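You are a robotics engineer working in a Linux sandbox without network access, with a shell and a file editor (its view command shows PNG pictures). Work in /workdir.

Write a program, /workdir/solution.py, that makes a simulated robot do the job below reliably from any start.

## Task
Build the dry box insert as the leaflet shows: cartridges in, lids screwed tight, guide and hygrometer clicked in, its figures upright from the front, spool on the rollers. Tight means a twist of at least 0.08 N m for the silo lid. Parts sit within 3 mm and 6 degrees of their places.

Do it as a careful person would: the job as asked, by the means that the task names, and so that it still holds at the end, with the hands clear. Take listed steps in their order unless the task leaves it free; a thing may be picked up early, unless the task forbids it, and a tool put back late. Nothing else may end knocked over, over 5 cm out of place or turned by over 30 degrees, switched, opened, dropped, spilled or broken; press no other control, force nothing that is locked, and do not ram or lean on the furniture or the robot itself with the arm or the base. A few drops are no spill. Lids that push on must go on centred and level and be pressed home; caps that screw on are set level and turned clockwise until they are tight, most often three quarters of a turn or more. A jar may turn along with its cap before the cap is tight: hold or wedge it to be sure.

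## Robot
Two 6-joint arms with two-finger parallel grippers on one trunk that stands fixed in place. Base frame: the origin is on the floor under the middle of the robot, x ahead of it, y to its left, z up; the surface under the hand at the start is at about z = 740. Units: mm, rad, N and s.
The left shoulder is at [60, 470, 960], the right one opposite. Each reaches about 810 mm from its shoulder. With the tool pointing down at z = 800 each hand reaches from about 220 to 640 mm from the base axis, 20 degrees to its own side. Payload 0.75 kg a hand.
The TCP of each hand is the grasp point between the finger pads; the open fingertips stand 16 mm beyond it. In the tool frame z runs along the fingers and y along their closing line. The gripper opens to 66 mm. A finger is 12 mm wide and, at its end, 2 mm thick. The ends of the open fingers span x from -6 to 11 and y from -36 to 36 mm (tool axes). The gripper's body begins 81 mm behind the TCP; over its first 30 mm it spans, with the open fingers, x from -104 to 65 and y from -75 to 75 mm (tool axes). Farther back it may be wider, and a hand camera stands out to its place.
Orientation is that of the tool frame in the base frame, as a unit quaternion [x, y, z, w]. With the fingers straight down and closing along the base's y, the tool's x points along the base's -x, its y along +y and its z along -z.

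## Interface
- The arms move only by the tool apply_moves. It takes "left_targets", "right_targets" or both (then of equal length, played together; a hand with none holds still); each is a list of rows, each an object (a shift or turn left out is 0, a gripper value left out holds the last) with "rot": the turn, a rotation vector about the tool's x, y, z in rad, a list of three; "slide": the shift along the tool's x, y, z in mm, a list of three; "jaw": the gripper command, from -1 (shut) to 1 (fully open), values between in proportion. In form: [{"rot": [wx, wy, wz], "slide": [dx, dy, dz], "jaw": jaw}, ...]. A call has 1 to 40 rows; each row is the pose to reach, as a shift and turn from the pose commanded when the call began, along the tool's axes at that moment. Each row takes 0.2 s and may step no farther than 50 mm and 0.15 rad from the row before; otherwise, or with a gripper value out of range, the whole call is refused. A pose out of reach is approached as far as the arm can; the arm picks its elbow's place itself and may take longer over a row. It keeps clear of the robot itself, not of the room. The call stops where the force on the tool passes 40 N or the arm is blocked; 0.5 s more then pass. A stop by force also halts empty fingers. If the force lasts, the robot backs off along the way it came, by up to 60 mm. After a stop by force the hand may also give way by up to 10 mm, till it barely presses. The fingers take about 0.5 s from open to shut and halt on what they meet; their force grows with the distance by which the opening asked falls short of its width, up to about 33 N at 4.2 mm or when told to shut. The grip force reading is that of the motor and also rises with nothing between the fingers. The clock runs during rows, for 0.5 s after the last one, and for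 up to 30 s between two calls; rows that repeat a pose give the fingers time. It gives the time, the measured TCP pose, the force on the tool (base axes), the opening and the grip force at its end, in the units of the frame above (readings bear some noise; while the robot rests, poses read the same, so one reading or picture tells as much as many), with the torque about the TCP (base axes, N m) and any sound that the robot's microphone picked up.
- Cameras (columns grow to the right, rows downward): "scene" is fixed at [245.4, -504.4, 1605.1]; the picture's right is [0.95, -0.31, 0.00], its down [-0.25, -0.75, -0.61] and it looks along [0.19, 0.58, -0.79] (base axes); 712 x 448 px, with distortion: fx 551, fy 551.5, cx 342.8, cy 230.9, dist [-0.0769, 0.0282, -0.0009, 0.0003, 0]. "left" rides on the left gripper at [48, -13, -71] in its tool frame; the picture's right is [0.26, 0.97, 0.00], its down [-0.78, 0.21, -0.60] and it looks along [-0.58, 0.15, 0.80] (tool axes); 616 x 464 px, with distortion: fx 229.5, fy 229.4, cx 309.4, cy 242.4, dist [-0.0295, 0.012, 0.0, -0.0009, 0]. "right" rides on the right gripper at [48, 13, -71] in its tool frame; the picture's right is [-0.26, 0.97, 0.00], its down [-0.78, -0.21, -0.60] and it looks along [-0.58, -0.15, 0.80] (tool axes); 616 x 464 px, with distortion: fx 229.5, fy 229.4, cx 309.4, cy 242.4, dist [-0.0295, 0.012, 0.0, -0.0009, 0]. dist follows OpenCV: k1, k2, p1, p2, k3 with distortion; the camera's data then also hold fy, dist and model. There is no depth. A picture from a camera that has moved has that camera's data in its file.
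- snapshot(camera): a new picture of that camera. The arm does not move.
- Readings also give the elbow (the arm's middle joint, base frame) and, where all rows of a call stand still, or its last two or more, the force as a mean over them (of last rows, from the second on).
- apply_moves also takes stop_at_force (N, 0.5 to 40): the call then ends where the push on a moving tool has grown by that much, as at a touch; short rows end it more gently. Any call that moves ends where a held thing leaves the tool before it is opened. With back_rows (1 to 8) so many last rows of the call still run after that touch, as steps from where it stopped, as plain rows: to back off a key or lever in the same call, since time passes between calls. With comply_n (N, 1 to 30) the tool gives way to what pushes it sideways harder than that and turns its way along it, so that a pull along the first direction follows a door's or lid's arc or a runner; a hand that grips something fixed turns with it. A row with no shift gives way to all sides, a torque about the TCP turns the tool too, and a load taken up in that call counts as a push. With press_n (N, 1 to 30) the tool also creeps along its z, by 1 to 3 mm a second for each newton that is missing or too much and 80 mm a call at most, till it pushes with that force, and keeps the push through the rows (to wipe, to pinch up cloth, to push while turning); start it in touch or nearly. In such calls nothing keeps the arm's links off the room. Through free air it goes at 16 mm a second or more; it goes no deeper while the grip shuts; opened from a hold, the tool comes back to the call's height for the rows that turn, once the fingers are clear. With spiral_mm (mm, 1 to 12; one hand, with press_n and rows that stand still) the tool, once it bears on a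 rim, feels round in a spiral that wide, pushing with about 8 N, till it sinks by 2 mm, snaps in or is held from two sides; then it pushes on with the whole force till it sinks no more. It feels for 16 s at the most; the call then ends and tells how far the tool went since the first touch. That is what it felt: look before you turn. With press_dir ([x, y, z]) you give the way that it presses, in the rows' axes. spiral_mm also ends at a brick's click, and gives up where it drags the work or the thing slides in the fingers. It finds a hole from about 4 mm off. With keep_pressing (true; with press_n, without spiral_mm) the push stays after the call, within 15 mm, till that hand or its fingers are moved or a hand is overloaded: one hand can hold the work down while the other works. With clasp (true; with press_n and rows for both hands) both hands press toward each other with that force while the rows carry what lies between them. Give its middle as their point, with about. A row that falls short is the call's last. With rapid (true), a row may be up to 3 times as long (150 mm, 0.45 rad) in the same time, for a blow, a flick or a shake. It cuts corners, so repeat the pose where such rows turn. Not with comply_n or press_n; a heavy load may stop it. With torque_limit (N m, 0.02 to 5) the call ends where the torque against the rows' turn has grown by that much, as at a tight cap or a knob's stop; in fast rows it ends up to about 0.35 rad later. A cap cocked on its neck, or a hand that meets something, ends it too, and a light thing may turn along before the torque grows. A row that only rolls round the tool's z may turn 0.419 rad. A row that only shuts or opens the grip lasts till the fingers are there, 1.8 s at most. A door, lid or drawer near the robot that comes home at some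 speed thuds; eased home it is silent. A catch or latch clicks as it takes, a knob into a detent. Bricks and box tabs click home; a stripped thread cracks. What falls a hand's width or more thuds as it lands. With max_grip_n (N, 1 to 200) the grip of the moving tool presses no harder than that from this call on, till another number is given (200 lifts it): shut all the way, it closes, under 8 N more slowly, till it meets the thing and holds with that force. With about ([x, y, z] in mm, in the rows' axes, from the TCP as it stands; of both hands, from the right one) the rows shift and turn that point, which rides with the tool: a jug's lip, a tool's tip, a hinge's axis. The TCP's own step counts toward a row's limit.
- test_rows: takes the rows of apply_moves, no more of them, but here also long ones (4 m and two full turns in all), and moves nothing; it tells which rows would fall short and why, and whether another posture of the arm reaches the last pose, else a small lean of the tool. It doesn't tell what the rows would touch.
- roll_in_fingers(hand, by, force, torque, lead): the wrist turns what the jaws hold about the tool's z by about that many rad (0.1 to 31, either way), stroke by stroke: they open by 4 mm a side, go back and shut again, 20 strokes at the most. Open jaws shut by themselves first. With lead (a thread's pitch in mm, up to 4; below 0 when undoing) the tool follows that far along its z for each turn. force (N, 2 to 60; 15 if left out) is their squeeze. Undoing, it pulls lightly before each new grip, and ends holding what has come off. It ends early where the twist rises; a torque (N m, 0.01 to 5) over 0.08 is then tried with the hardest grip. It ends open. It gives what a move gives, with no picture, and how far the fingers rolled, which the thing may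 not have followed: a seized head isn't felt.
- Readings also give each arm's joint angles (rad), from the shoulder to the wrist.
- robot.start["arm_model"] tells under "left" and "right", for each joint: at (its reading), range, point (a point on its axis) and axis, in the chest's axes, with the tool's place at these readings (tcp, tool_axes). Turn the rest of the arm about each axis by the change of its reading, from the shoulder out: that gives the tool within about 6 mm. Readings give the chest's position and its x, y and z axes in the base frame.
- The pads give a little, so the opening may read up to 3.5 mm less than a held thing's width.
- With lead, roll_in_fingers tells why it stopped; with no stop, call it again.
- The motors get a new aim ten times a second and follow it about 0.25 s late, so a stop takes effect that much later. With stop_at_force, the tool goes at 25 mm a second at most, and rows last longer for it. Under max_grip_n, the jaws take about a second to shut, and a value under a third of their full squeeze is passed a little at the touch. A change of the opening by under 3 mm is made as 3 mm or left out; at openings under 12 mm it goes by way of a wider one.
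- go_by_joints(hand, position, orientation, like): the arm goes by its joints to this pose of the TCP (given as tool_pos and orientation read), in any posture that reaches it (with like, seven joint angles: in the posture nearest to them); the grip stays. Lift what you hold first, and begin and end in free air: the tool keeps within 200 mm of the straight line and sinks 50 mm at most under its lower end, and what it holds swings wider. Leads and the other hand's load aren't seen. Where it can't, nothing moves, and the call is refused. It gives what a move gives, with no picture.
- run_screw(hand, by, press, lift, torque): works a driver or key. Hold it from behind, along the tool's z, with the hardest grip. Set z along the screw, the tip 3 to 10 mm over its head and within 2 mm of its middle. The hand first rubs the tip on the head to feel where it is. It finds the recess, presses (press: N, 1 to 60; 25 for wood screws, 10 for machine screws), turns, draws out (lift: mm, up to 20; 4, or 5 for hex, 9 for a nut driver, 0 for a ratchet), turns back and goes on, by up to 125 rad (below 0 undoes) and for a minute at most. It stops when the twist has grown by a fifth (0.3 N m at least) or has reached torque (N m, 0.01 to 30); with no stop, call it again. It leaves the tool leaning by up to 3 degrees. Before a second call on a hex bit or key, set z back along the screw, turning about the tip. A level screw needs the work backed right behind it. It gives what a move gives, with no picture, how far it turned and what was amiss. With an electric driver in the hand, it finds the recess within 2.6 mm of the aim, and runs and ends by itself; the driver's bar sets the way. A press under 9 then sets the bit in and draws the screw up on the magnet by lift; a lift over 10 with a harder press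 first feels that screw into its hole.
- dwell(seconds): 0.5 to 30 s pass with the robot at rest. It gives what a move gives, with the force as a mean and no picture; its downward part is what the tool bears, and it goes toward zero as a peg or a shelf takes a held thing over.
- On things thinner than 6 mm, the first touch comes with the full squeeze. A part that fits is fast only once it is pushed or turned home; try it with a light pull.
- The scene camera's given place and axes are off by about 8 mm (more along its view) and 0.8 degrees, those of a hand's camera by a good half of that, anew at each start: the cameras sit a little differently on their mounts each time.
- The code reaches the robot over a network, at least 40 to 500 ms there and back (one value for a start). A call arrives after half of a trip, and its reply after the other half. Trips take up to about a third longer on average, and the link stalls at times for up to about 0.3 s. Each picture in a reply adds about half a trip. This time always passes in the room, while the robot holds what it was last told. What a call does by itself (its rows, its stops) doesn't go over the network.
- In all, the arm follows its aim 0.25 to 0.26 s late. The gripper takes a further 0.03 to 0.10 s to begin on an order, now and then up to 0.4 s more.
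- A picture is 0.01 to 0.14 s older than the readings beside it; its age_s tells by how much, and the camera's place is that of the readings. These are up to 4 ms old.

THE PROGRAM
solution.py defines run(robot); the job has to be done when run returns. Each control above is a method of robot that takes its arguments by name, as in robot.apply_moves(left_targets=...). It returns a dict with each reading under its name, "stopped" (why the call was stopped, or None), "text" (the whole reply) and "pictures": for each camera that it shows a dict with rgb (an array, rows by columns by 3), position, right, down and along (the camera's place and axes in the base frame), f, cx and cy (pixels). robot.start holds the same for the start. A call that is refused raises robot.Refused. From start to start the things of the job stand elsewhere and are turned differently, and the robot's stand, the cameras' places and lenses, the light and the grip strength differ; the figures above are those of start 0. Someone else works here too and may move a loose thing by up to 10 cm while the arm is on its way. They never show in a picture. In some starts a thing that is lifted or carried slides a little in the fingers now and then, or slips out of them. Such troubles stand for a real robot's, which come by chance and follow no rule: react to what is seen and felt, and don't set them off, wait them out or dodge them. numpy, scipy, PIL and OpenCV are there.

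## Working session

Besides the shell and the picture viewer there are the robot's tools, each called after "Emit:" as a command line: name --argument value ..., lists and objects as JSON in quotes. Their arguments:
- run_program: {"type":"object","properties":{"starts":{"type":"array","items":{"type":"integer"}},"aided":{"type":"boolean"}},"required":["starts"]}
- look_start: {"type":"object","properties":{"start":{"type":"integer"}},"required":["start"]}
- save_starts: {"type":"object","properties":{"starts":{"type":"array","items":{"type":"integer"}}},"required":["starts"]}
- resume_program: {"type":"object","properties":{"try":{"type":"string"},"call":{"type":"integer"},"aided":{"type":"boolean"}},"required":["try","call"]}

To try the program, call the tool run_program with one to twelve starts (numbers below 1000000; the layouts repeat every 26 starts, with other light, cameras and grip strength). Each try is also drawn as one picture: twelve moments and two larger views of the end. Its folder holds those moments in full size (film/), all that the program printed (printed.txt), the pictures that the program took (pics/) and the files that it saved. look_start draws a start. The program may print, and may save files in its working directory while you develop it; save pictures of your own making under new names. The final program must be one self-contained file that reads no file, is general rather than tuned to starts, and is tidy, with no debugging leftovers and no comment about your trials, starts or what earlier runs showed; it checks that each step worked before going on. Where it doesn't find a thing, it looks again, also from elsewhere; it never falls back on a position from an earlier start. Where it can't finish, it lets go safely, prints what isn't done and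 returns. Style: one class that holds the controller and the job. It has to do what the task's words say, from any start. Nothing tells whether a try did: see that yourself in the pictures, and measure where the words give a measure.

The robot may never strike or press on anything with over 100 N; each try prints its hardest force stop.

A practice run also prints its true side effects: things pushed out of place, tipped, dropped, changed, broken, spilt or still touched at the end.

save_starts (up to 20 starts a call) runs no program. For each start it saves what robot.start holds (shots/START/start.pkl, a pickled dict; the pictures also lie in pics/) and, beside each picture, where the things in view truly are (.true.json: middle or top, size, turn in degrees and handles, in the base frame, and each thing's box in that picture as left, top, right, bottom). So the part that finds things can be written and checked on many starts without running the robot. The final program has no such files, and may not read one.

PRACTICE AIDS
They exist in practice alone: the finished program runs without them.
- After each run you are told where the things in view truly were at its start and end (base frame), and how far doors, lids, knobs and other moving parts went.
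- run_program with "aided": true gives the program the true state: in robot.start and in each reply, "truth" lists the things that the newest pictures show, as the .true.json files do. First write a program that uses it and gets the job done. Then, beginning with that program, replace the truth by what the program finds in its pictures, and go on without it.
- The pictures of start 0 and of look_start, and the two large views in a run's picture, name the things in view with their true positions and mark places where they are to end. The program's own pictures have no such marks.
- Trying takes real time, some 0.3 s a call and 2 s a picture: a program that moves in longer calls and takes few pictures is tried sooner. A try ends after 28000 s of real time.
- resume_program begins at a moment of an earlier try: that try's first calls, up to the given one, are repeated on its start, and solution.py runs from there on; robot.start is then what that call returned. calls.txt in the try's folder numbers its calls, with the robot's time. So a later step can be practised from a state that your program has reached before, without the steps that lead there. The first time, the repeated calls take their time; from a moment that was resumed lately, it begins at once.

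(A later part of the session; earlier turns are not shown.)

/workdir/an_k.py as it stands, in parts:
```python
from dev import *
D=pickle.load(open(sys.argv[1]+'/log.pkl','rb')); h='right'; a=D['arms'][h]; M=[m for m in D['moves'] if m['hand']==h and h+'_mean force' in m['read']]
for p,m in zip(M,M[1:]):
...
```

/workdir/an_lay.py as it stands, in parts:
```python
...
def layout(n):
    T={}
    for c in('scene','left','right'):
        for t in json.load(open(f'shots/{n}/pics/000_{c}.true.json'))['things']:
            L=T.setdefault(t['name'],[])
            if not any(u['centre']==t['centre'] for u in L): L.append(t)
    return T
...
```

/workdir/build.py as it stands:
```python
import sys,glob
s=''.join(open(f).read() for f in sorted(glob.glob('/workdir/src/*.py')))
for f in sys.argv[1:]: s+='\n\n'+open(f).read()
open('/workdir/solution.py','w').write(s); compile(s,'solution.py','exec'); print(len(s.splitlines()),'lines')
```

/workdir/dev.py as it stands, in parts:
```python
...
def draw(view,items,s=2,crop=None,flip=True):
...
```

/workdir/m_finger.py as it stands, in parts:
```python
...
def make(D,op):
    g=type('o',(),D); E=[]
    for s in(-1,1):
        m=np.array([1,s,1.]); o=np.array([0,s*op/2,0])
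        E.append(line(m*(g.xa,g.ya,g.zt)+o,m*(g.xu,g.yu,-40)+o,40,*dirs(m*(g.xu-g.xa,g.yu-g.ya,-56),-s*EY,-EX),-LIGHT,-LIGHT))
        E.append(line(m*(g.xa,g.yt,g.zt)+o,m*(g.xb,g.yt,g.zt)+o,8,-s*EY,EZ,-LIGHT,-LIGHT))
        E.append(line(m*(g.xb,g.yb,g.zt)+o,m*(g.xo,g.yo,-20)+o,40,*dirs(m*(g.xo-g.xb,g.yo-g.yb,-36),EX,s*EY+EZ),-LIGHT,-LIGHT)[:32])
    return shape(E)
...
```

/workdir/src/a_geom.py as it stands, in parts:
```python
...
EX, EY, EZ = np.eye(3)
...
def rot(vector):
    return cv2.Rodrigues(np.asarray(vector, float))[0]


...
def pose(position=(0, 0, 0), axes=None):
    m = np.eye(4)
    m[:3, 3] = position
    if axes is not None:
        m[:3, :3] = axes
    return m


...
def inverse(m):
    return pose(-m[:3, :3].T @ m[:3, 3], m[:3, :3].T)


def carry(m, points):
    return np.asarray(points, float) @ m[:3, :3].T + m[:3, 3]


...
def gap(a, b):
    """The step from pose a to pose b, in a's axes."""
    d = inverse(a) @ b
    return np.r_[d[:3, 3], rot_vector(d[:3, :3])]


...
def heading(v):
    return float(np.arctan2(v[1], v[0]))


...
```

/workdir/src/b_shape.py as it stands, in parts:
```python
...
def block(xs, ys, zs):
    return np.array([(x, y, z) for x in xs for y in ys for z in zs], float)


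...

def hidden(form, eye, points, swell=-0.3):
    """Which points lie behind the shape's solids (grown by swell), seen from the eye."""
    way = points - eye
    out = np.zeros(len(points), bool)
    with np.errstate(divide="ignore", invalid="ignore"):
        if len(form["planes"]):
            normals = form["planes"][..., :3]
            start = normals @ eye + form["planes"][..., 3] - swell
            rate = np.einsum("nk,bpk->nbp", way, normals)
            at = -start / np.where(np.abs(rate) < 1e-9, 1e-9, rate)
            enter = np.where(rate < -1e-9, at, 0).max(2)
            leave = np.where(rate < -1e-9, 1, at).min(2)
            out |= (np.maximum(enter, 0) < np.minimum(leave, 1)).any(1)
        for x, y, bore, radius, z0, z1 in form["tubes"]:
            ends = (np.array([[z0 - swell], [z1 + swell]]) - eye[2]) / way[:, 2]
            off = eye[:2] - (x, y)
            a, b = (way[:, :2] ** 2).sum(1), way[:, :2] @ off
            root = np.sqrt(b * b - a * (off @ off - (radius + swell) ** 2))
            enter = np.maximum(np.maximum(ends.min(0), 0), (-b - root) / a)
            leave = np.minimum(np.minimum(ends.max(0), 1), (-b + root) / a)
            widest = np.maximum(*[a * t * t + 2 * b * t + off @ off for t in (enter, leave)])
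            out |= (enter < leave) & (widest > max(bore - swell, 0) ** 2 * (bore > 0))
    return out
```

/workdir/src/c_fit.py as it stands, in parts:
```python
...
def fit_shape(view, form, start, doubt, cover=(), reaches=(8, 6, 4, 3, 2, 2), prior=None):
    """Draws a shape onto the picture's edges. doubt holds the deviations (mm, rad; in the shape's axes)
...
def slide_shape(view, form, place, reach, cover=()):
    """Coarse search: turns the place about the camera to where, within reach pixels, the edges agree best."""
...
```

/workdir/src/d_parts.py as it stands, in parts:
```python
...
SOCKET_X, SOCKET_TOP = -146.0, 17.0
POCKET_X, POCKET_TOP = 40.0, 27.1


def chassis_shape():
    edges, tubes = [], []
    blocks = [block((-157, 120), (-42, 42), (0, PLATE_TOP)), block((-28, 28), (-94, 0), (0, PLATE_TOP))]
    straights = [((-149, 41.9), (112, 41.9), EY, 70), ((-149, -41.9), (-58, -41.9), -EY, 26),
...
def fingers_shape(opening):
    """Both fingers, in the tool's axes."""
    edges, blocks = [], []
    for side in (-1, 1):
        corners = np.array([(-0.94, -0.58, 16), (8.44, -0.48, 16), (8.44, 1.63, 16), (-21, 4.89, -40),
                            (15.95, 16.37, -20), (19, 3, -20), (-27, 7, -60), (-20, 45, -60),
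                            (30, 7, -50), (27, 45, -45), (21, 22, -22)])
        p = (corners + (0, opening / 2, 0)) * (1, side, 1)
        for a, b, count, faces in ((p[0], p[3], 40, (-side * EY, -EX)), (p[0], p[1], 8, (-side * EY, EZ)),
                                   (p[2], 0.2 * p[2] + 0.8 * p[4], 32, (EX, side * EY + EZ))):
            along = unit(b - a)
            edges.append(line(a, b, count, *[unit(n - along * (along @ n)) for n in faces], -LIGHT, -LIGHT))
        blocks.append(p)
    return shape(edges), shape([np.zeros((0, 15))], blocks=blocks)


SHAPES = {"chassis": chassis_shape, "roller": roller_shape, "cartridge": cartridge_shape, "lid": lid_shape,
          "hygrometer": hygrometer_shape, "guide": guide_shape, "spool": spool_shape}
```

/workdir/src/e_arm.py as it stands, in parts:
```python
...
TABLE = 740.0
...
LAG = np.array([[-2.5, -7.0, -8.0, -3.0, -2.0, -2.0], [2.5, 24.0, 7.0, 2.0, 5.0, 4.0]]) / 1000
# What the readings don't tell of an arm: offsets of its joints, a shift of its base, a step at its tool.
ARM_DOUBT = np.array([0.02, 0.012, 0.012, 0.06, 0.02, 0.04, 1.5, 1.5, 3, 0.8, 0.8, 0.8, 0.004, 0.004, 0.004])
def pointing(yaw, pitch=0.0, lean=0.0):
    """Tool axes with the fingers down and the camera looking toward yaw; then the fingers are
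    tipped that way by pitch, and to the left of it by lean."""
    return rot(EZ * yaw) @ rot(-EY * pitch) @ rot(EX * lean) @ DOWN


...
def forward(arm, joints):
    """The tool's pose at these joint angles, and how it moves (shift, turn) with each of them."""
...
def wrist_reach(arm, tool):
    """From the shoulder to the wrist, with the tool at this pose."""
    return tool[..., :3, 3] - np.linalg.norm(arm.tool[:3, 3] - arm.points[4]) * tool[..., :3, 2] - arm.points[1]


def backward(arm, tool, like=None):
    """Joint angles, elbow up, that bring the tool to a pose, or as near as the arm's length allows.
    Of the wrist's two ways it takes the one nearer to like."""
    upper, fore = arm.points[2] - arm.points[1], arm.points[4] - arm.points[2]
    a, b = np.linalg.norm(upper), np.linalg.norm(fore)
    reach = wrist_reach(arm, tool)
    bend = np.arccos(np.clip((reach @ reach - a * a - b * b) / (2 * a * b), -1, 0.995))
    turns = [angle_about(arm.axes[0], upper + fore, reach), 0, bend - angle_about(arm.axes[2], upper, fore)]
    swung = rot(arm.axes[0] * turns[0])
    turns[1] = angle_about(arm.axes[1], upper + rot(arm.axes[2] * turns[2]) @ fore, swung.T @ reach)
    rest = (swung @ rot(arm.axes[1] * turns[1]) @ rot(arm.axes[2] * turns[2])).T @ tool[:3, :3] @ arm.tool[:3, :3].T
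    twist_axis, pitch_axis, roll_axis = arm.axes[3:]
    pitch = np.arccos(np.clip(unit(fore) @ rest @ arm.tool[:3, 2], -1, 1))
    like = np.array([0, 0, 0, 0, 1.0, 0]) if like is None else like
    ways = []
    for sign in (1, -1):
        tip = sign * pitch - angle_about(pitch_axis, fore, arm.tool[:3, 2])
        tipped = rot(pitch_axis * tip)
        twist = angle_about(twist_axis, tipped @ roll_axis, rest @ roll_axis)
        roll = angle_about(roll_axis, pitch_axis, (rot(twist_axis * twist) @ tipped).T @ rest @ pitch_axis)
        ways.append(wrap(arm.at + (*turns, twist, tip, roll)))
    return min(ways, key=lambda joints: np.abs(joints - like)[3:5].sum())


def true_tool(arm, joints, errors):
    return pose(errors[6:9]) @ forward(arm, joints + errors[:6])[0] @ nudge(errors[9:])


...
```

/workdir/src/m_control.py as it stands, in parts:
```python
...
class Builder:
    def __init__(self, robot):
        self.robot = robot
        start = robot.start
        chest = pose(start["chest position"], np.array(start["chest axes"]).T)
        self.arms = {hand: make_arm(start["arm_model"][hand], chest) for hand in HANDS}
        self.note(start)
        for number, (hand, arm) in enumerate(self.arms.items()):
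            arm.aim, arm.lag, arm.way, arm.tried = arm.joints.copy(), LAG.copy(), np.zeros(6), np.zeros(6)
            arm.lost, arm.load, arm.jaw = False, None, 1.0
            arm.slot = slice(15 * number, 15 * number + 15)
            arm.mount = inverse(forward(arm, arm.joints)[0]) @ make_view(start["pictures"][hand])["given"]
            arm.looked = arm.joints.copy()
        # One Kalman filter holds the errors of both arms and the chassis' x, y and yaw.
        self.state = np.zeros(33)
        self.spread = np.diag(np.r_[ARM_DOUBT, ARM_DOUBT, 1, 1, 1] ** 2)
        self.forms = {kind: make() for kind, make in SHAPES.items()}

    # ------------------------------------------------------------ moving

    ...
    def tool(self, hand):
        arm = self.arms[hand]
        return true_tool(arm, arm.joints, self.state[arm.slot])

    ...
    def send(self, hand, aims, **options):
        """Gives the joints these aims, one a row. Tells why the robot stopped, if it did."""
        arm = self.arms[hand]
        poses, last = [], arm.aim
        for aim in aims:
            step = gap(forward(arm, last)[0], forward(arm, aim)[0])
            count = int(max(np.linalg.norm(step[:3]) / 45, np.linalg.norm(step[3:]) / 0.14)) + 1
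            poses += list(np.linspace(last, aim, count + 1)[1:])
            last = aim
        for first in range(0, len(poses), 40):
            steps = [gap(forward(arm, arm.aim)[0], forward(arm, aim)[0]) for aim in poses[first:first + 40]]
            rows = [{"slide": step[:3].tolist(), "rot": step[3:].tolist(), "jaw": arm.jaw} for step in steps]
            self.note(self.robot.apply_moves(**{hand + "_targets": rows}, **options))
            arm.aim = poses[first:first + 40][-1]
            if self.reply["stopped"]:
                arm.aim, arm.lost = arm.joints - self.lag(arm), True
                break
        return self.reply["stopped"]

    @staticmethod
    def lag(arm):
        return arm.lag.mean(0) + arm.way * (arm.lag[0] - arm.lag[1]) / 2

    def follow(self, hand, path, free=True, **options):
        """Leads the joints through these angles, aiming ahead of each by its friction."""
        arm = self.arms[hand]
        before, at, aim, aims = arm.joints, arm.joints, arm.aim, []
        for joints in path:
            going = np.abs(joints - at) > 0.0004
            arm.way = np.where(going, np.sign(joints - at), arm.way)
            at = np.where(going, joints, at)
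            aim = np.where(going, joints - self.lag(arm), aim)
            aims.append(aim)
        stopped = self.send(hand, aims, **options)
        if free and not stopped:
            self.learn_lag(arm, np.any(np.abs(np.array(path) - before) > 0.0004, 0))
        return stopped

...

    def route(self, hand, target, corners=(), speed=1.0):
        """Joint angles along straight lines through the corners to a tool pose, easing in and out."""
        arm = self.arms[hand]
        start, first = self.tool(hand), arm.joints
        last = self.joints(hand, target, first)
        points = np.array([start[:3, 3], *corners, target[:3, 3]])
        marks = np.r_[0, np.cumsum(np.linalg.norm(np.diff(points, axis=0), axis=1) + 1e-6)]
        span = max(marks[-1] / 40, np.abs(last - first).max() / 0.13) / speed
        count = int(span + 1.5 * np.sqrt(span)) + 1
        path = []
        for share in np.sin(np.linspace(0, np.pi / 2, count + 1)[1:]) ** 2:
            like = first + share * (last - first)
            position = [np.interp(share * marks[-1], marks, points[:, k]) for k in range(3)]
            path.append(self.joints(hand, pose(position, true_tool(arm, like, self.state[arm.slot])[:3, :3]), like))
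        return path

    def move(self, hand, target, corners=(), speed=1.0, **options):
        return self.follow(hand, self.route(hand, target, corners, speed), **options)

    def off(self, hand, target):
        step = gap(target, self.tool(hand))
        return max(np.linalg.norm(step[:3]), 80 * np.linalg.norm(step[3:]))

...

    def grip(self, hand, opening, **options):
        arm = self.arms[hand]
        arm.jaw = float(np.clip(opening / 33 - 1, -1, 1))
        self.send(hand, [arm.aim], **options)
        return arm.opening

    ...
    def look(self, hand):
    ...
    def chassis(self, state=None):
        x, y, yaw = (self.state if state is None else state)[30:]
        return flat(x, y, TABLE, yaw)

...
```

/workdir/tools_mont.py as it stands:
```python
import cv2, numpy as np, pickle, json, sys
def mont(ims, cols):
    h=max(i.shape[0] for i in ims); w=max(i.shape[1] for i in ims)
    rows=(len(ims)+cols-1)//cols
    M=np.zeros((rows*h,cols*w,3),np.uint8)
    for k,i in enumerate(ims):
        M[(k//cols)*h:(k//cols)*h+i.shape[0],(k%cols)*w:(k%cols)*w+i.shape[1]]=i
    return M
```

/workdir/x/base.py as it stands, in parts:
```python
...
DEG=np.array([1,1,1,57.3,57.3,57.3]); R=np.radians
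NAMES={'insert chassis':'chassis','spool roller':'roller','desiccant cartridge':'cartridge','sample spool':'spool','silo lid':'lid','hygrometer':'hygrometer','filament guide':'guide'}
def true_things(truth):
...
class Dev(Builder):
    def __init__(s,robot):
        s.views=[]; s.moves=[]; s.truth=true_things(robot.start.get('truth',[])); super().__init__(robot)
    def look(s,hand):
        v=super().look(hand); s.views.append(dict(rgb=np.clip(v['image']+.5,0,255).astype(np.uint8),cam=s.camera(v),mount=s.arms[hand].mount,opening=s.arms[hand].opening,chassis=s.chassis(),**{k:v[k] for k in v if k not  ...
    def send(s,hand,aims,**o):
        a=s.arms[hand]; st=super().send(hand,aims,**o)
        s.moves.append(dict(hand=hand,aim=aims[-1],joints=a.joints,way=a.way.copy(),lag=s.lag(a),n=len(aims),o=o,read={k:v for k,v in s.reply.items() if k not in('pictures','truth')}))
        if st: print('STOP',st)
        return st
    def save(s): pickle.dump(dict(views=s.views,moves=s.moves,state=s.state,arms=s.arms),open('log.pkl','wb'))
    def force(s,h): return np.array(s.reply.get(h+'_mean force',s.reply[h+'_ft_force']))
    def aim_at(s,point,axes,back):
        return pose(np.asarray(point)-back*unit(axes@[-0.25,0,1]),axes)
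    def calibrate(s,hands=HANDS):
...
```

```bash
cd /workdir
python3 - <<'EOF'
p='src/m_control.py'; s=open(p).read()
a=s.index('    def follow('); b=s.index('    def route(')
s=s[:a]+'''    def follow(self, hand, path, push=None, free=True, **options):
        """Leads the joints through these angles, aiming ahead of each by its friction.
        A push (N, base axes) is built up on the way."""
        arm = self.arms[hand]
        before, at, aim, aims = arm.joints, arm.joints, arm.aim - arm.strain, []
        strain = np.zeros(6) if push is None else forward(arm, path[-1])[1][:3].T @ push / 1000 / STIFFNESS
        for joints, share in zip(path, np.linspace(0, 1, len(path) + 1)[1:]):
            going = np.abs(joints - at) > 0.0007
            arm.way = np.where(going, np.sign(joints - at), arm.way)
            at = np.where(going, joints, at)
            aim = np.where(going, joints - self.lag(arm), aim)
            aims.append(aim + share * strain + (1 - share) * arm.strain)
        arm.strain = strain
        stopped = self.send(hand, aims + aims[-1:], **options)
        if free and push is None and not stopped:
            surprise = np.where(np.abs(at - before) > 0.004, arm.joints - arm.aim - self.lag(arm), 0)
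            if arm.lost:
                arm.aim, arm.lost = arm.aim + surprise, False
            else:
                arm.lag += np.clip(surprise, -0.01, 0.01) * np.where(arm.way == np.array([[1], [-1]]), 0.25, 0.08)
        return stopped

'''+s[b:]
s=s.replace('''                arm.aim, arm.lost = arm.joints - self.lag(arm), True
                break
        return self.reply["stopped"]
''','''                break
        if self.reply["stopped"] or "press_n" in options:
            self.lose_aim(hand)
        return self.reply["stopped"]

    def lose_aim(self, hand):
        """The robot has shifted the commanded pose by itself: the next free move will tell where to."""
        arm = self.arms[hand]
        arm.aim, arm.strain, arm.lost = arm.joints.copy(), np.zeros(6), True
''')
s=s.replace("arm.way, arm.tried = arm.joints.copy(), LAG.copy(), np.zeros(6), np.zeros(6)","arm.way, arm.strain = arm.joints.copy(), LAG.copy(), np.zeros(6), np.zeros(6)")
a=s.index('    def off('); b=s.index('    def grip(')
s=s[:a]+s[b:]
s=s.replace('''        self.forms = {kind: make() for kind, make in SHAPES.items()}
''','''        self.forms = {kind: make() for kind, make in SHAPES.items()}
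        self.things = []
''')
open(p,'w').write(s)
p='src/e_arm.py'; s=open(p).read()
s=s.replace('''# What the readings''','''STIFFNESS = np.array([270.0, 270, 250, 120, 145, 100])
REACH = 595.0
# What the readings''')
s=s.replace("-1, 0.995))","-1, 0.98))")
open(p,'w').write(s)
p='src/b_shape.py'; s=open(p).read()
s=s.replace('''def hidden(''','''def distance_to(form, points):
    """How far each point is, at least, from the shape's solids."""
    gaps = [np.full(len(points), np.inf)]
    if len(form["planes"]):
        gaps.append((np.einsum("nk,bpk->nbp", points, form["planes"][..., :3]) + form["planes"][..., 3]).max(2).min(1))
    for x, y, _, radius, z0, z1 in form["tubes"]:
        gaps.append(np.max([np.hypot(*(points[:, :2] - (x, y)).T) - radius, z0 - points[:, 2], points[:, 2] - z1], 0))
    return np.min(gaps, 0)


def hidden(''')
open(p,'w').write(s)
p='src/d_parts.py'; s=open(p).read()
s=s.replace('''        corners = np.array([(-0.94, -0.58, 16), (8.44, -0.48, 16), (8.44, 1.63, 16), (-21, 4.89, -40),
                            (15.95, 16.37, -20), (19, 3, -20), (-27, 7, -60), (-20, 45, -60),
                            (30, 7, -50), (27, 45, -45), (21, 22, -22)])
        p = (corners + (0, opening / 2, 0)) * (1, side, 1)
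''','''        p = (FINGER + (0, opening / 2, 0)) * (1, side, 1)
''')
s=s.replace('''POCKET_X, POCKET_TOP = 40.0, 27.1
''','''POCKET_X, POCKET_TOP = 40.0, 27.1
# The corners of a finger in the tool's axes, with y counted from its gripping face, and the point that grips.
FINGER = np.array([(-0.94, -0.58, 16), (8.44, -0.48, 16), (8.44, 1.63, 16), (-21, 4.89, -40), (15.95, 16.37, -20),
                   (19, 3, -20), (-27, 7, -60), (-20, 45, -60), (30, 7, -50), (27, 45, -45), (21, 22, -22)])
PAD = np.array([3.0, 0.0, 8.0])
''')
s=s.replace('''
SHAPES = {''','''
def hand_points(opening):
    """Points on the outside of the gripper, in the tool's axes."""
    slices = [(16, -1, 8.5, 2), (4, -5, 12, 7), (-8, -9, 15, 12), (-20, -13, 20, 20), (-33, -18, 24, 33),
              (-45, -22, 28, 43), (-62, -27, 30, 43)]
    finger = np.vstack([block((x0, (x0 + x1) / 2, x1), (0, y / 2, y), (z,)) for z, x0, x1, y in slices])
    finger = finger + (0, opening / 2, 0)
    return np.vstack([finger, finger * (1, -1, 1), block((-30, 0, 30), np.linspace(-75, 75, 7), (-81, -111)),
                      block(np.linspace(-104, 65, 8), (-35, 0, 35), (-81, -115, -150)),
                      block((-35, 0, 35), (-35, 0, 35), (-190, -230))])


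SHAPES = {''')
open(p,'w').write(s)
EOF
cat > src/n_handle.py <<'EOF'

    def see(self, view, thing, shift=6.0, turn=0.1):
        """Fits a loose thing near where it is believed to be. Tells whether it was there."""
        camera, form = self.camera(view), self.forms[thing.kind]
        prior = inverse(camera) @ thing.place
        axes = np.kron(np.eye(2), thing.place[:3, :3])
        doubt = axes.T @ np.diag([shift, shift, *thing.play, thing.play[1], turn]) ** 2 @ axes
        cover = [(self.forms[other.kind], inverse(camera) @ other.place, 0.5)
                 for other in self.things if other is not thing and other.state != "held"]
        fit = fit_shape(view, form, prior, doubt, cover, (5, 4, 3, 2, 2))
        if fit["share"] < 0.75:
            start = slide_shape(view, form, prior, int(min(3 * shift * view["f"] / prior[2, 3], 40)), cover)[0]
            fit = max(fit, fit_shape(view, form, start, doubt, cover, (8, 6, 4, 3, 2, 2), prior),
                      key=lambda one: one["count"])
        self.last_fit = fit, gap(prior, fit["place"])
        if fit["share"] < 0.5 or fit["count"] < 25:
            return False
        thing.place = camera @ fit["place"]
        return True

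    def see_load(self, view):
        """Fits the held thing in its own hand's picture. Tells whether it was there."""
        arm = self.arms[view["hand"]]
        prior = inverse(arm.mount) @ arm.held
        axes = np.kron(np.eye(2), arm.held[:3, :3])
        doubt = axes.T @ np.diag([2, 0.4, 2, 0.01, 0.04, 0.02]) ** 2 @ axes
        form = self.forms[arm.load.kind]
        fit = max((fit_shape(view, form, prior, doubt * scale, (), reaches)
                   for scale, reaches in ((1, (5, 4, 3, 2, 2)), (6, (20, 16, 12, 8, 6, 4, 3, 2, 2)))),
                  key=lambda one: one["count"])
        self.last_fit = fit, gap(prior, fit["place"])
        if fit["share"] < 0.5 or fit["count"] < 25:
            return False
        arm.held = arm.mount @ fit["place"]
        return True

    # ------------------------------------------------------------ keeping clear

    def room(self, points, skip=()):
        """How far the nearest of these points is from the table, the robot's stand and the things."""
        gaps = [points[:, 2].min() - TABLE + 6, np.maximum(points[:, 0] - 190, points[:, 2] - 845).min()]
        solids = [("chassis", self.chassis())] * ("chassis" not in skip)
        solids += [(one.kind, one.place) for one in self.things if one.state != "held" and one not in skip]
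        return min(gaps + [distance_to(self.forms[kind], carry(inverse(place), points)).min() for kind, place in solids])

    def strain_of(self, hand, tool):
        """A cost for the arm's posture at a pose; infinite where it is out of reach."""
        arm = self.arms[hand]
        joints = self.joints(hand, tool)
        reach = np.linalg.norm(wrist_reach(arm, tool))
        if reach > REACH + 6 or (joints < arm.limits[0] + 0.12).any() or (joints > arm.limits[1] - 0.12).any():
            return np.inf
        return max(reach - REACH + 25, 0) ** 2 / 150 + joints[5] ** 2 + 40 * max(0.4 - abs(joints[4]), 0)

    def travel(self, hand, target):
        """Takes the hand and its load to a pose, rising as far as the things on the way ask."""
        arm = self.arms[hand]
        points = hand_points(max(arm.opening, 33 * (arm.jaw + 1)))
        if arm.load:
            points = np.vstack([points, carry(arm.held, self.forms[arm.load.kind]["edges"][::4, :3])])
        start = self.tool(hand)
        enough = min(12, *(self.room(carry(end, points)) - 2 for end in (start, target)))
        for rise in (None, 0, 15, 30, 50, 75, 100, 140):
            top = max(start[2, 3], target[2, 3]) + (rise or 0)
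            corners = [] if rise is None else [(*end[:2, 3], top) for end in (start, target)]
            path = self.route(hand, target, corners, 0.5)
            swept = [carry(true_tool(arm, joints, self.state[arm.slot]), points) for joints in path]
            if self.room(np.vstack(swept)) > enough:
                break
        return self.move(hand, target, corners, 0.7 if arm.load else 1.0)
EOF
python3 - <<'EOF'
p='/workdir/x/base.py'; s=open(p).read()
s=s.replace("s.truth=true_things(robot.start.get('truth',[])); super().__init__(robot)","""s.truth=true_things(robot.start.get('truth',[])); super().__init__(robot)
        s.things=[SimpleNamespace(kind=k,place=P,state='loose',play=(1.5,.05) if k=='roller' else (.7,.005)) for k,P in s.truth if k!='chassis']
    def true(s,kind,hands=('scene',)):
        return [t for c in hands for t in s.robot.snapshot(camera=c)['truth'] if NAMES.get(t['name'],t['name'])==kind]
    def tell(s,kind,hands=('scene',)):
        for t in s.true(kind,hands): print('  TRUE',kind,t['centre'],t['yaw'],t['tilt'],t['foot_top_z'])
    def get(s,kind): return [t for t in s.things if t.kind==kind]
    def fitted(s): f,d=s.last_fit; return '%.2f/%d %s'%(f['share'],f['count'],np.round(d*DEG if np.ndim(d) else d,1))""")
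s=s.replace("chassis=s.chassis(),","chassis=s.chassis(),things=[(t.kind,t.place,t.state) for t in s.things],held=s.arms[hand].load and (s.arms[hand].load.kind,s.arms[hand].held),")
s=s.replace("print('STOP',st)","print('STOP',st[:150])")
open(p,'w').write(s)
EOF
cat > x/e3.py <<'EOF'
def run(robot):
    b=Dev(robot); b.calibrate(('left',)); h='left'; a=b.arms[h]; sp=b.get('spool')[0]
    c=sp.place[:3,3]; ax=sp.place[:3,2]*np.sign(sp.place[:3,2]@(c-a.points[1]))
    T=b.aim_at(c,pointing(heading(ax),R(25)),260); print(b.strain_of(h,T)); b.travel(h,T); print(b.see(b.look(h),sp),b.fitted())
    c=sp.place[:3,3]; ax=sp.place[:3,2]*np.sign(sp.place[:3,2]@(c-a.points[1]))
    A=pointing(heading(ax),np.pi/2)@rot(EZ*np.pi/2)
    G=pose(c+EZ*46-ax*4,A); H=pose(G[:3,3]-ax*60,A); print('q',b.joints(h,G),b.joints(h,H),b.strain_of(h,G))
    b.move(h,pose((0,0,80))@H); print('q',a.joints,gap(pose((0,0,80))@H,b.tool(h))*DEG); b.grip(h,62); b.move(h,H); print(b.see(b.look(h),sp),b.fitted(),gap(H,b.tool(h))*DEG)
    b.move('right',b.aim_at(c-ax*100,pointing(R(70),R(45)),380)); b.look('right')
    b.move(h,G,speed=.3,stop_at_force=15); print('in',gap(G,b.tool(h))*DEG,b.force(h)); b.look(h); b.look('right'); b.tell('spool')
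    print('open',b.grip(h,0)); print(b.force(h)); b.look(h); b.look('right'); b.tell('spool')
    U=pose((0,0,50))@G; b.move(h,U,speed=.3); print('up',gap(U,b.tool(h))*DEG,b.force(h),a.opening); b.look(h); b.look('right'); b.tell('spool')
    b.move(h,G,speed=.3); b.grip(h,62); b.move(h,H,speed=.3); b.tell('spool')
    b.save()
EOF
python3 build.py x/base.py x/e3.py; python3 - <<'EOF'
import sys; sys.path.insert(0,'/workdir')
from an_lay import layout
for n in (16,2,14): print(n,{k:[t['centre'][:2] for t in v] for k,v in layout(n).items() if k in('sample spool','filament guide','insert chassis','spool roller')})
EOF
```

```text
854 lines
16 {'insert chassis': [[527.0, -140.0]], 'spool roller': [[350.0, 160.0], [385.0, 118.0]], 'sample spool': [[698.0, 121.0]], 'filament guide': [[317.0, 200.0]]}
2 {'insert chassis': [[436.0, -102.0]], 'spool roller': [[456.0, 213.0], [426.0, 167.0]], 'sample spool': [[715.0, 94.0]], 'filament guide': [[484.0, 257.0]]}
14 {'insert chassis': [[527.0, 32.0]], 'spool roller': [[433.0, 326.0], [453.0, 275.0]], 'sample spool': [[692.0, 284.0]], 'filament guide': [[414.0, 375.0]]}
```

Emit:
run_program --starts '[2]' --aided true

```text
start 2: the program ran to its end; ended at 65 s after 36 calls; force stops 0; side effects: none; picture: runs/009_start2/film.png
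truly, at the start (base frame, mm): insert chassis middle [436.0, -102.0, 762.0], turned -96.0 degrees; spool roller middle [456.0, 213.0, 760.0], turned -33.0 degrees; spool roller middle [426.0, 167.0, 760.0], turned -33.0 degrees; desiccant cartridge middle [607.0, -178.0, 767.0], turned 163.0 degrees; desiccant cartridge middle [453.0, -361.0, 767.0], turned -25.0 degrees; sample spool middle [715.0, 94.0, 815.0], turned -102.0 degrees; silo lid middle [674.0, -225.0, 754.0], turned -124.0 degrees; silo lid middle [553.0, -416.0, 754.0], turned -48.0 degrees; hygrometer middle [680.0, -357.0, 750.0], turned -28.0 degrees; filament guide middle [484.0, 257.0, 785.0], turned -123.0 degrees; roller rest middle [452.0, 208.0, 750.0], turned -123.0 degrees; spool chock middle [715.0, 94.0, 752.0], turned -102.0 degrees
truly, at the end (base frame, mm): insert chassis middle [436.0, -102.0, 762.0], turned -96.0 degrees; spool roller middle [456.0, 213.0, 760.0], turned -33.0 degrees; spool roller middle [426.0, 167.0, 760.0], turned -33.0 degrees; desiccant cartridge middle [607.0, -178.0, 767.0], turned 163.0 degrees; desiccant cartridge middle [453.0, -361.0, 767.0], turned -25.0 degrees; sample spool middle [718.0, 94.0, 815.0], turned -101.0 degrees; silo lid middle [674.0, -225.0, 754.0], turned -124.0 degrees; silo lid middle [553.0, -416.0, 754.0], turned -48.0 degrees; hygrometer middle [680.0, -357.0, 750.0], turned -28.0 degrees; filament guide middle [484.0, 257.0, 785.0], turned -123.0 degrees; spool chock middle [716.0, 94.0, 752.0], turned -101.0 degrees; roller rest middle [452.0, 208.0, 750.0], turned -123.0 degrees; leaflet middle [869.0, -80.0, 873.0], turned -90.0 degrees
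left mount True [-2.6  0.2  2.2 -0.3  0.2  0.2]
 look True 0.72 557 chi 2 [-14.4  -3.3  -0.9  58.5   3.6  11.9] [0.1 0.1 0.4] ch [ 3.7 -1.3  0.2]
 look True 0.70 521 chi 1 [-18.6  -2.3  -0.2  62.6   1.7   0.7] [0.1 0.1 0.9] ch [ 4.4 -1.6 -0.2]
 look True 0.74 427 chi 1 [-18.1  -1.3   0.2  62.3   1.7  -1.1] [0.1 0.1 1.8] ch [ 4.3 -1.6 -0.4]
 look True 0.67 452 chi 1 [-17.7  -4.    7.   62.4  -2.7   2.5] [0.1 0.1 2.1] ch [ 4.2 -1.7 -0.1]
0.46281725645551736
True 0.86/296 [ 4.5 -1.1 -1.1  0.  -0.3  0. ]
q [ 0.7  1.2  0.8  0.7 -0.6 -2.2] [ 0.7  1.1  1.2  0.6 -0.8 -2. ] inf
q [ 0.7  0.9  1.3 -2.5  0.7  1. ] [-4.  -2.7 -0.9  0.4 -0.3 -0.4]
True 0.80/132 [ 0.7  2.4 -0.3 -0.1  0.   0. ] [-2.8  1.8  0.4 -0.1 -0.  -0.7]
in [-1.2  1.5 -4.2  0.2 -0.1 -0.7] [-8.6  6.3  4.5]
  TRUE spool [715.0, 94.0, 815.0] -102.0 90 [745.0, 885.0]
open 41.6
[-7.3  4.5  4.6]
  TRUE spool [716.0, 94.0, 815.0] -102.0 90 [745.0, 885.0]
up [  0.7 -46.9  -9.3   3.8  -0.1   0.5] [ 24.7 -17.5 -20.4] 41.2
  TRUE spool [709.0, 98.0, 816.0] -101.0 88 [745.0, 887.0]
  TRUE spool [718.0, 94.0, 815.0] -101.0 90 [745.0, 886.0]
```

```bash
cd /workdir; cat > vv.py <<'EOF'
# usage: vv.py run cols scale idx...   (overlay with +idx)
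from dev import *
from types import SimpleNamespace
D=pickle.load(open(glob.glob(f'runs/{sys.argv[1]}*')[0]+'/log.pkl','rb')); V=D['views']; F={k:m() for k,m in SHAPES.items()}; ims=[]; sc=float(sys.argv[3])
print(len(V),''.join(v['hand'][0] for v in V))
for a in sys.argv[4:]:
    over=a.startswith('+'); i=int(a.lstrip('+')); v=dict(V[i]); v['image']=v['rgb'].astype(np.float32); items=[]
    v['cover']=[(fingers_shape(v['opening'])[1],inverse(v['mount']),1.5)] if v['hand']!='scene' else []
    if over:
        items=[(F[k],inverse(v['cam'])@P) for k,P,st in [*v['things'],('chassis',v['chassis'],0)] if st!='held']
        if v['held']: items.append((F[v['held'][0]],inverse(v['mount'])@v['held'][1]))
    im=draw(v,items,2,flip=v['hand']!='scene'); im=cv2.resize(im,(int(616*sc),int(464*sc)),interpolation=cv2.INTER_AREA); cv2.putText(im,str(i),(5,20),0,.6,(0,255,255),2); ims.append(im)
cv2.imwrite('v/a.png',mont(ims,int(sys.argv[2])))
EOF
python3 vv.py 009 2 1 7 9 11 13; python3 -c "
import pickle
D=pickle.load(open('/workdir/runs/009_start2/log.pkl','rb'))
print(D['moves'][-4]['read']['text'][:1500])"
```

```text
14 lllllllrlrlrlr
clock: 57.5
left_tool_pos: [695.0, 75.7, 865.7]
left_orientation: [0.585, 0.422, 0.438, 0.537]
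left_ft_force: [24.7, -17.5, -20.4]
left_wrist_torque: [-0.26, -0.46, -0.04]
left_opening: 41.2
left_gripper_force: 31.3
left_joint angles: [0.66, 1.168, 0.0, 0.925, -2.402, 0.613, 0.885]
left_elbow: [297.2, 287.0, 1022.8]
right_tool_pos: [507.4, -194.3, 1007.5]
right_orientation: [-0.532, 0.757, 0.217, 0.312]
right_ft_force: [-4.3, -1.2, -0.5]
right_wrist_torque: [-0.06, -0.08, -0.04]
right_opening: 66.0
right_gripper_force: 0.1
right_joint angles: [0.346, 0.265, 0.0, 1.59, 0.77, 0.885, -1.26]
right_elbow: [188.1, -424.1, 1234.1]
left joints allow a turn about the tool's z of: [3.84, -2.094]
chest position: [-0.0, 0.1, 960.1]
chest axes: [[1.0, 0.0, 0.0], [0.0, 1.0, 0.0], [0.0, 0.0, 1.0]]
```

View /workdir/v/a.png

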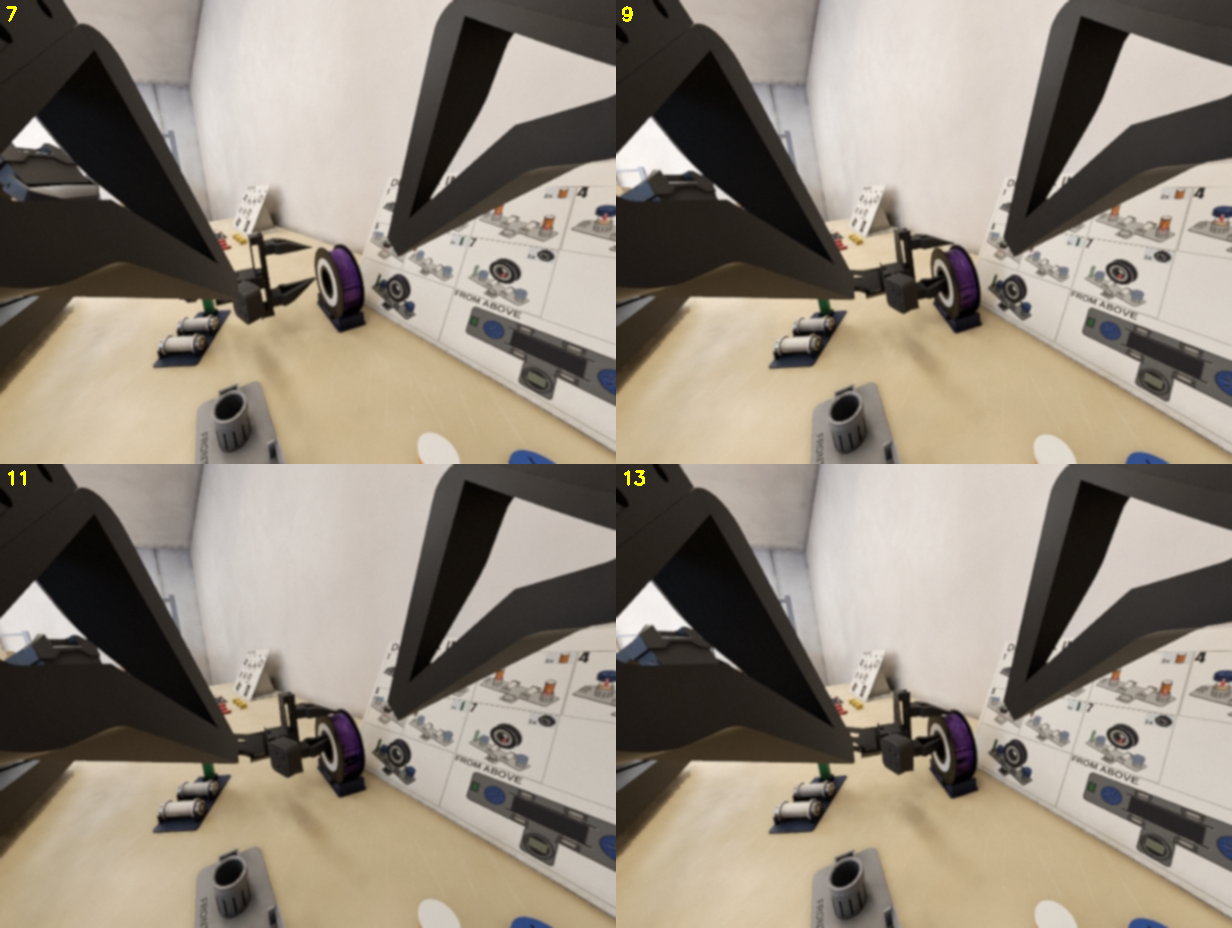

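```bash
cd /workdir; cat > an_m.py <<'EOF'
from dev import *
np.set_printoptions(precision=1,suppress=True,linewidth=220,formatter={'float':lambda x:'%6.1f'%x})
D=pickle.load(open(glob.glob(f'runs/{sys.argv[1]}*')[0]+'/log.pkl','rb')); h=sys.argv[2]; M=[m for m in D['moves'] if m['hand']==h]
for i,(p,m) in list(enumerate(zip(M,M[1:])))[int(sys.argv[3]):int(sys.argv[4]) if len(sys.argv)>4 else None]:
    c=lambda v:np.clip(v*1000,-999,999); r=m['read']
    print(i,'%2d'%m['n'],'dq',c(m['joints']-p['joints']),'lag',c(m['joints']-m['aim']),'F',r[h+'_ft_force'],r[h+'_tool_pos'],r[h+'_opening'],r['clock'])
EOF
python3 an_m.py 009 left -9; cat runs/009_start2/calls.txt | tail -22 | tr '\n' ';'
```

```text
6 25 dq [  26.2  227.6  493.8 -999.0 -548.1  522.0] lag [   5.1   27.3   -9.2   10.1   -2.2   -2.0] F [7.0, -6.1, -4.6] [643.3, 81.2, 940.2] 66.0 40.9
7  1 dq [  -0.4   -1.1    0.5   -0.8   -1.8    0.0] lag [   4.7   26.3   -8.7    9.2   -4.0   -2.0] F [4.5, -5.0, -4.8] [643.3, 81.2, 940.5] 62.0 42.0
8  6 dq [  -1.6  180.7  -65.1  -75.1   99.1  110.0] lag [   4.6   -5.6    2.1   11.8  -10.0    0.1] F [-5.1, 4.9, 4.1] [644.3, 81.2, 864.2] 62.0 43.8
9 17 dq [ -48.1  171.0 -382.4   90.0 -193.0 -159.0] lag [   5.2  -28.3   47.5   -7.4   12.5   27.1] F [-8.6, 6.3, 4.5] [699.0, 72.4, 864.2] 62.0 52.9
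10  1 dq [  -0.4    0.5   -2.2   -3.0    0.0   -0.0] lag [   4.9  -27.8   45.3  -10.4   12.5   27.1] F [-7.3, 4.8, 4.0] [699.2, 72.2, 865.0] 41.6 54.9
11  8 dq [   0.9  -57.7   71.7   56.9  -40.3  -59.0] lag [   7.3   64.5   34.6   -7.0   11.4   33.4] F [24.7, -17.5, -20.4] [695.0, 75.7, 865.7] 41.2 57.5
12  7 dq [  -1.4   50.7  -61.1  -55.1   39.4   54.0] lag [   5.5  -36.4   59.0   -5.8    3.2   20.1] F [-10.0, 7.2, 5.3] [698.9, 73.0, 865.2] 41.2 60.4
13  1 dq [  -0.2    3.9   -9.2    7.0   -0.0   -4.0] lag [   5.4  -32.5   49.9    1.2    3.1   16.1] F [-8.0, 5.9, 3.8] [699.9, 73.2, 865.9] 62.0 61.4
14 16 dq [  46.0 -185.4  416.3 -100.1  200.4  172.0] lag [  -1.0    9.4   22.0    5.6   -0.1    8.8] F [7.9, -6.2, -6.3] [641.8, 86.0, 864.0] 62.0 65.2
15 40.9 s apply_moves;16 42.0 s apply_moves;17 43.8 s apply_moves;18 43.9 s snapshot;19 49.0 s apply_moves;20 49.1 s snapshot;21 52.9 s apply_moves;22 53.0 s snapshot;23 53.1 s snapshot;24 53.3 s snapshot;25 54.9 s apply_moves;26 55.0 s snapshot;27 55.1 s snapshot;28 55.3 s snapshot;29 57.5 s apply_moves;30 57.6 s snapshot;31 57.8 s snapshot;32 58.0 s snapshot;33 60.4 s apply_moves;34 61.4 s apply_moves;35 65.2 s apply_moves;36 65.3 s snapshot;
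```

```bash
cd /workdir; cat > x/e3.py <<'EOF'
def run(robot):
    b=Dev(robot); b.calibrate(('left',)); h='left'; a=b.arms[h]; sp=b.get('spool')[0]
    c=sp.place[:3,3]; ax=sp.place[:3,2]*np.sign(sp.place[:3,2]@(c-a.points[1]))
    T=b.aim_at(c,pointing(heading(ax),R(25)),260); b.travel(h,T); print(b.see(b.look(h),sp),b.fitted())
    c=sp.place[:3,3]; ax=sp.place[:3,2]*np.sign(sp.place[:3,2]@(c-a.points[1]))
    def rep(tag,T):
        b.send(h,[a.aim]*3); print(tag,b.tool(h)[:3,3]-T[:3,3],gap(T,b.tool(h))[3:]*57.3,'F',b.force(h),b.reply[h+'_wrist_torque'],'lag',(a.joints-a.aim)*1000,a.opening)
    if np.linalg.norm((c-a.points[1])[:2])>600:
        A=pointing(heading(ax),np.pi/2)@rot(EZ*np.pi/2)
        G=pose(c+EZ*46-ax*4,A); H=pose(G[:3,3]-ax*60,A)
        b.move(h,pose((0,0,80))@H); b.grip(h,62); b.move(h,H); rep('H',H)
    else:
        u=np.cross(EZ,ax); u*=np.sign(u@(c-a.points[1])); A=pointing(heading(u),R(20)); G=pose(c+EZ*50,A)@pose(-PAD); H=pose((0,0,50))@G
        b.travel(h,H); rep('H',H)
    b.move(h,G,speed=.5); rep('G',G); b.grip(h,0); rep('shut',G)
    for dz in(10,20,30,40,50,60,70):
        U=pose((0,0,dz))@G; st=b.move(h,U,free=False); rep('up%d'%dz,U); b.tell('spool'); b.tell('spool chock')
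        if st: break
    b.look(h); print(b.reply['text'][:200])
    b.move(h,G,speed=.3,free=False); b.grip(h,62); b.move(h,H,speed=.3); b.tell('spool')
    b.save()
EOF
python3 build.py x/base.py x/e3.py
```

```text
861 lines
```

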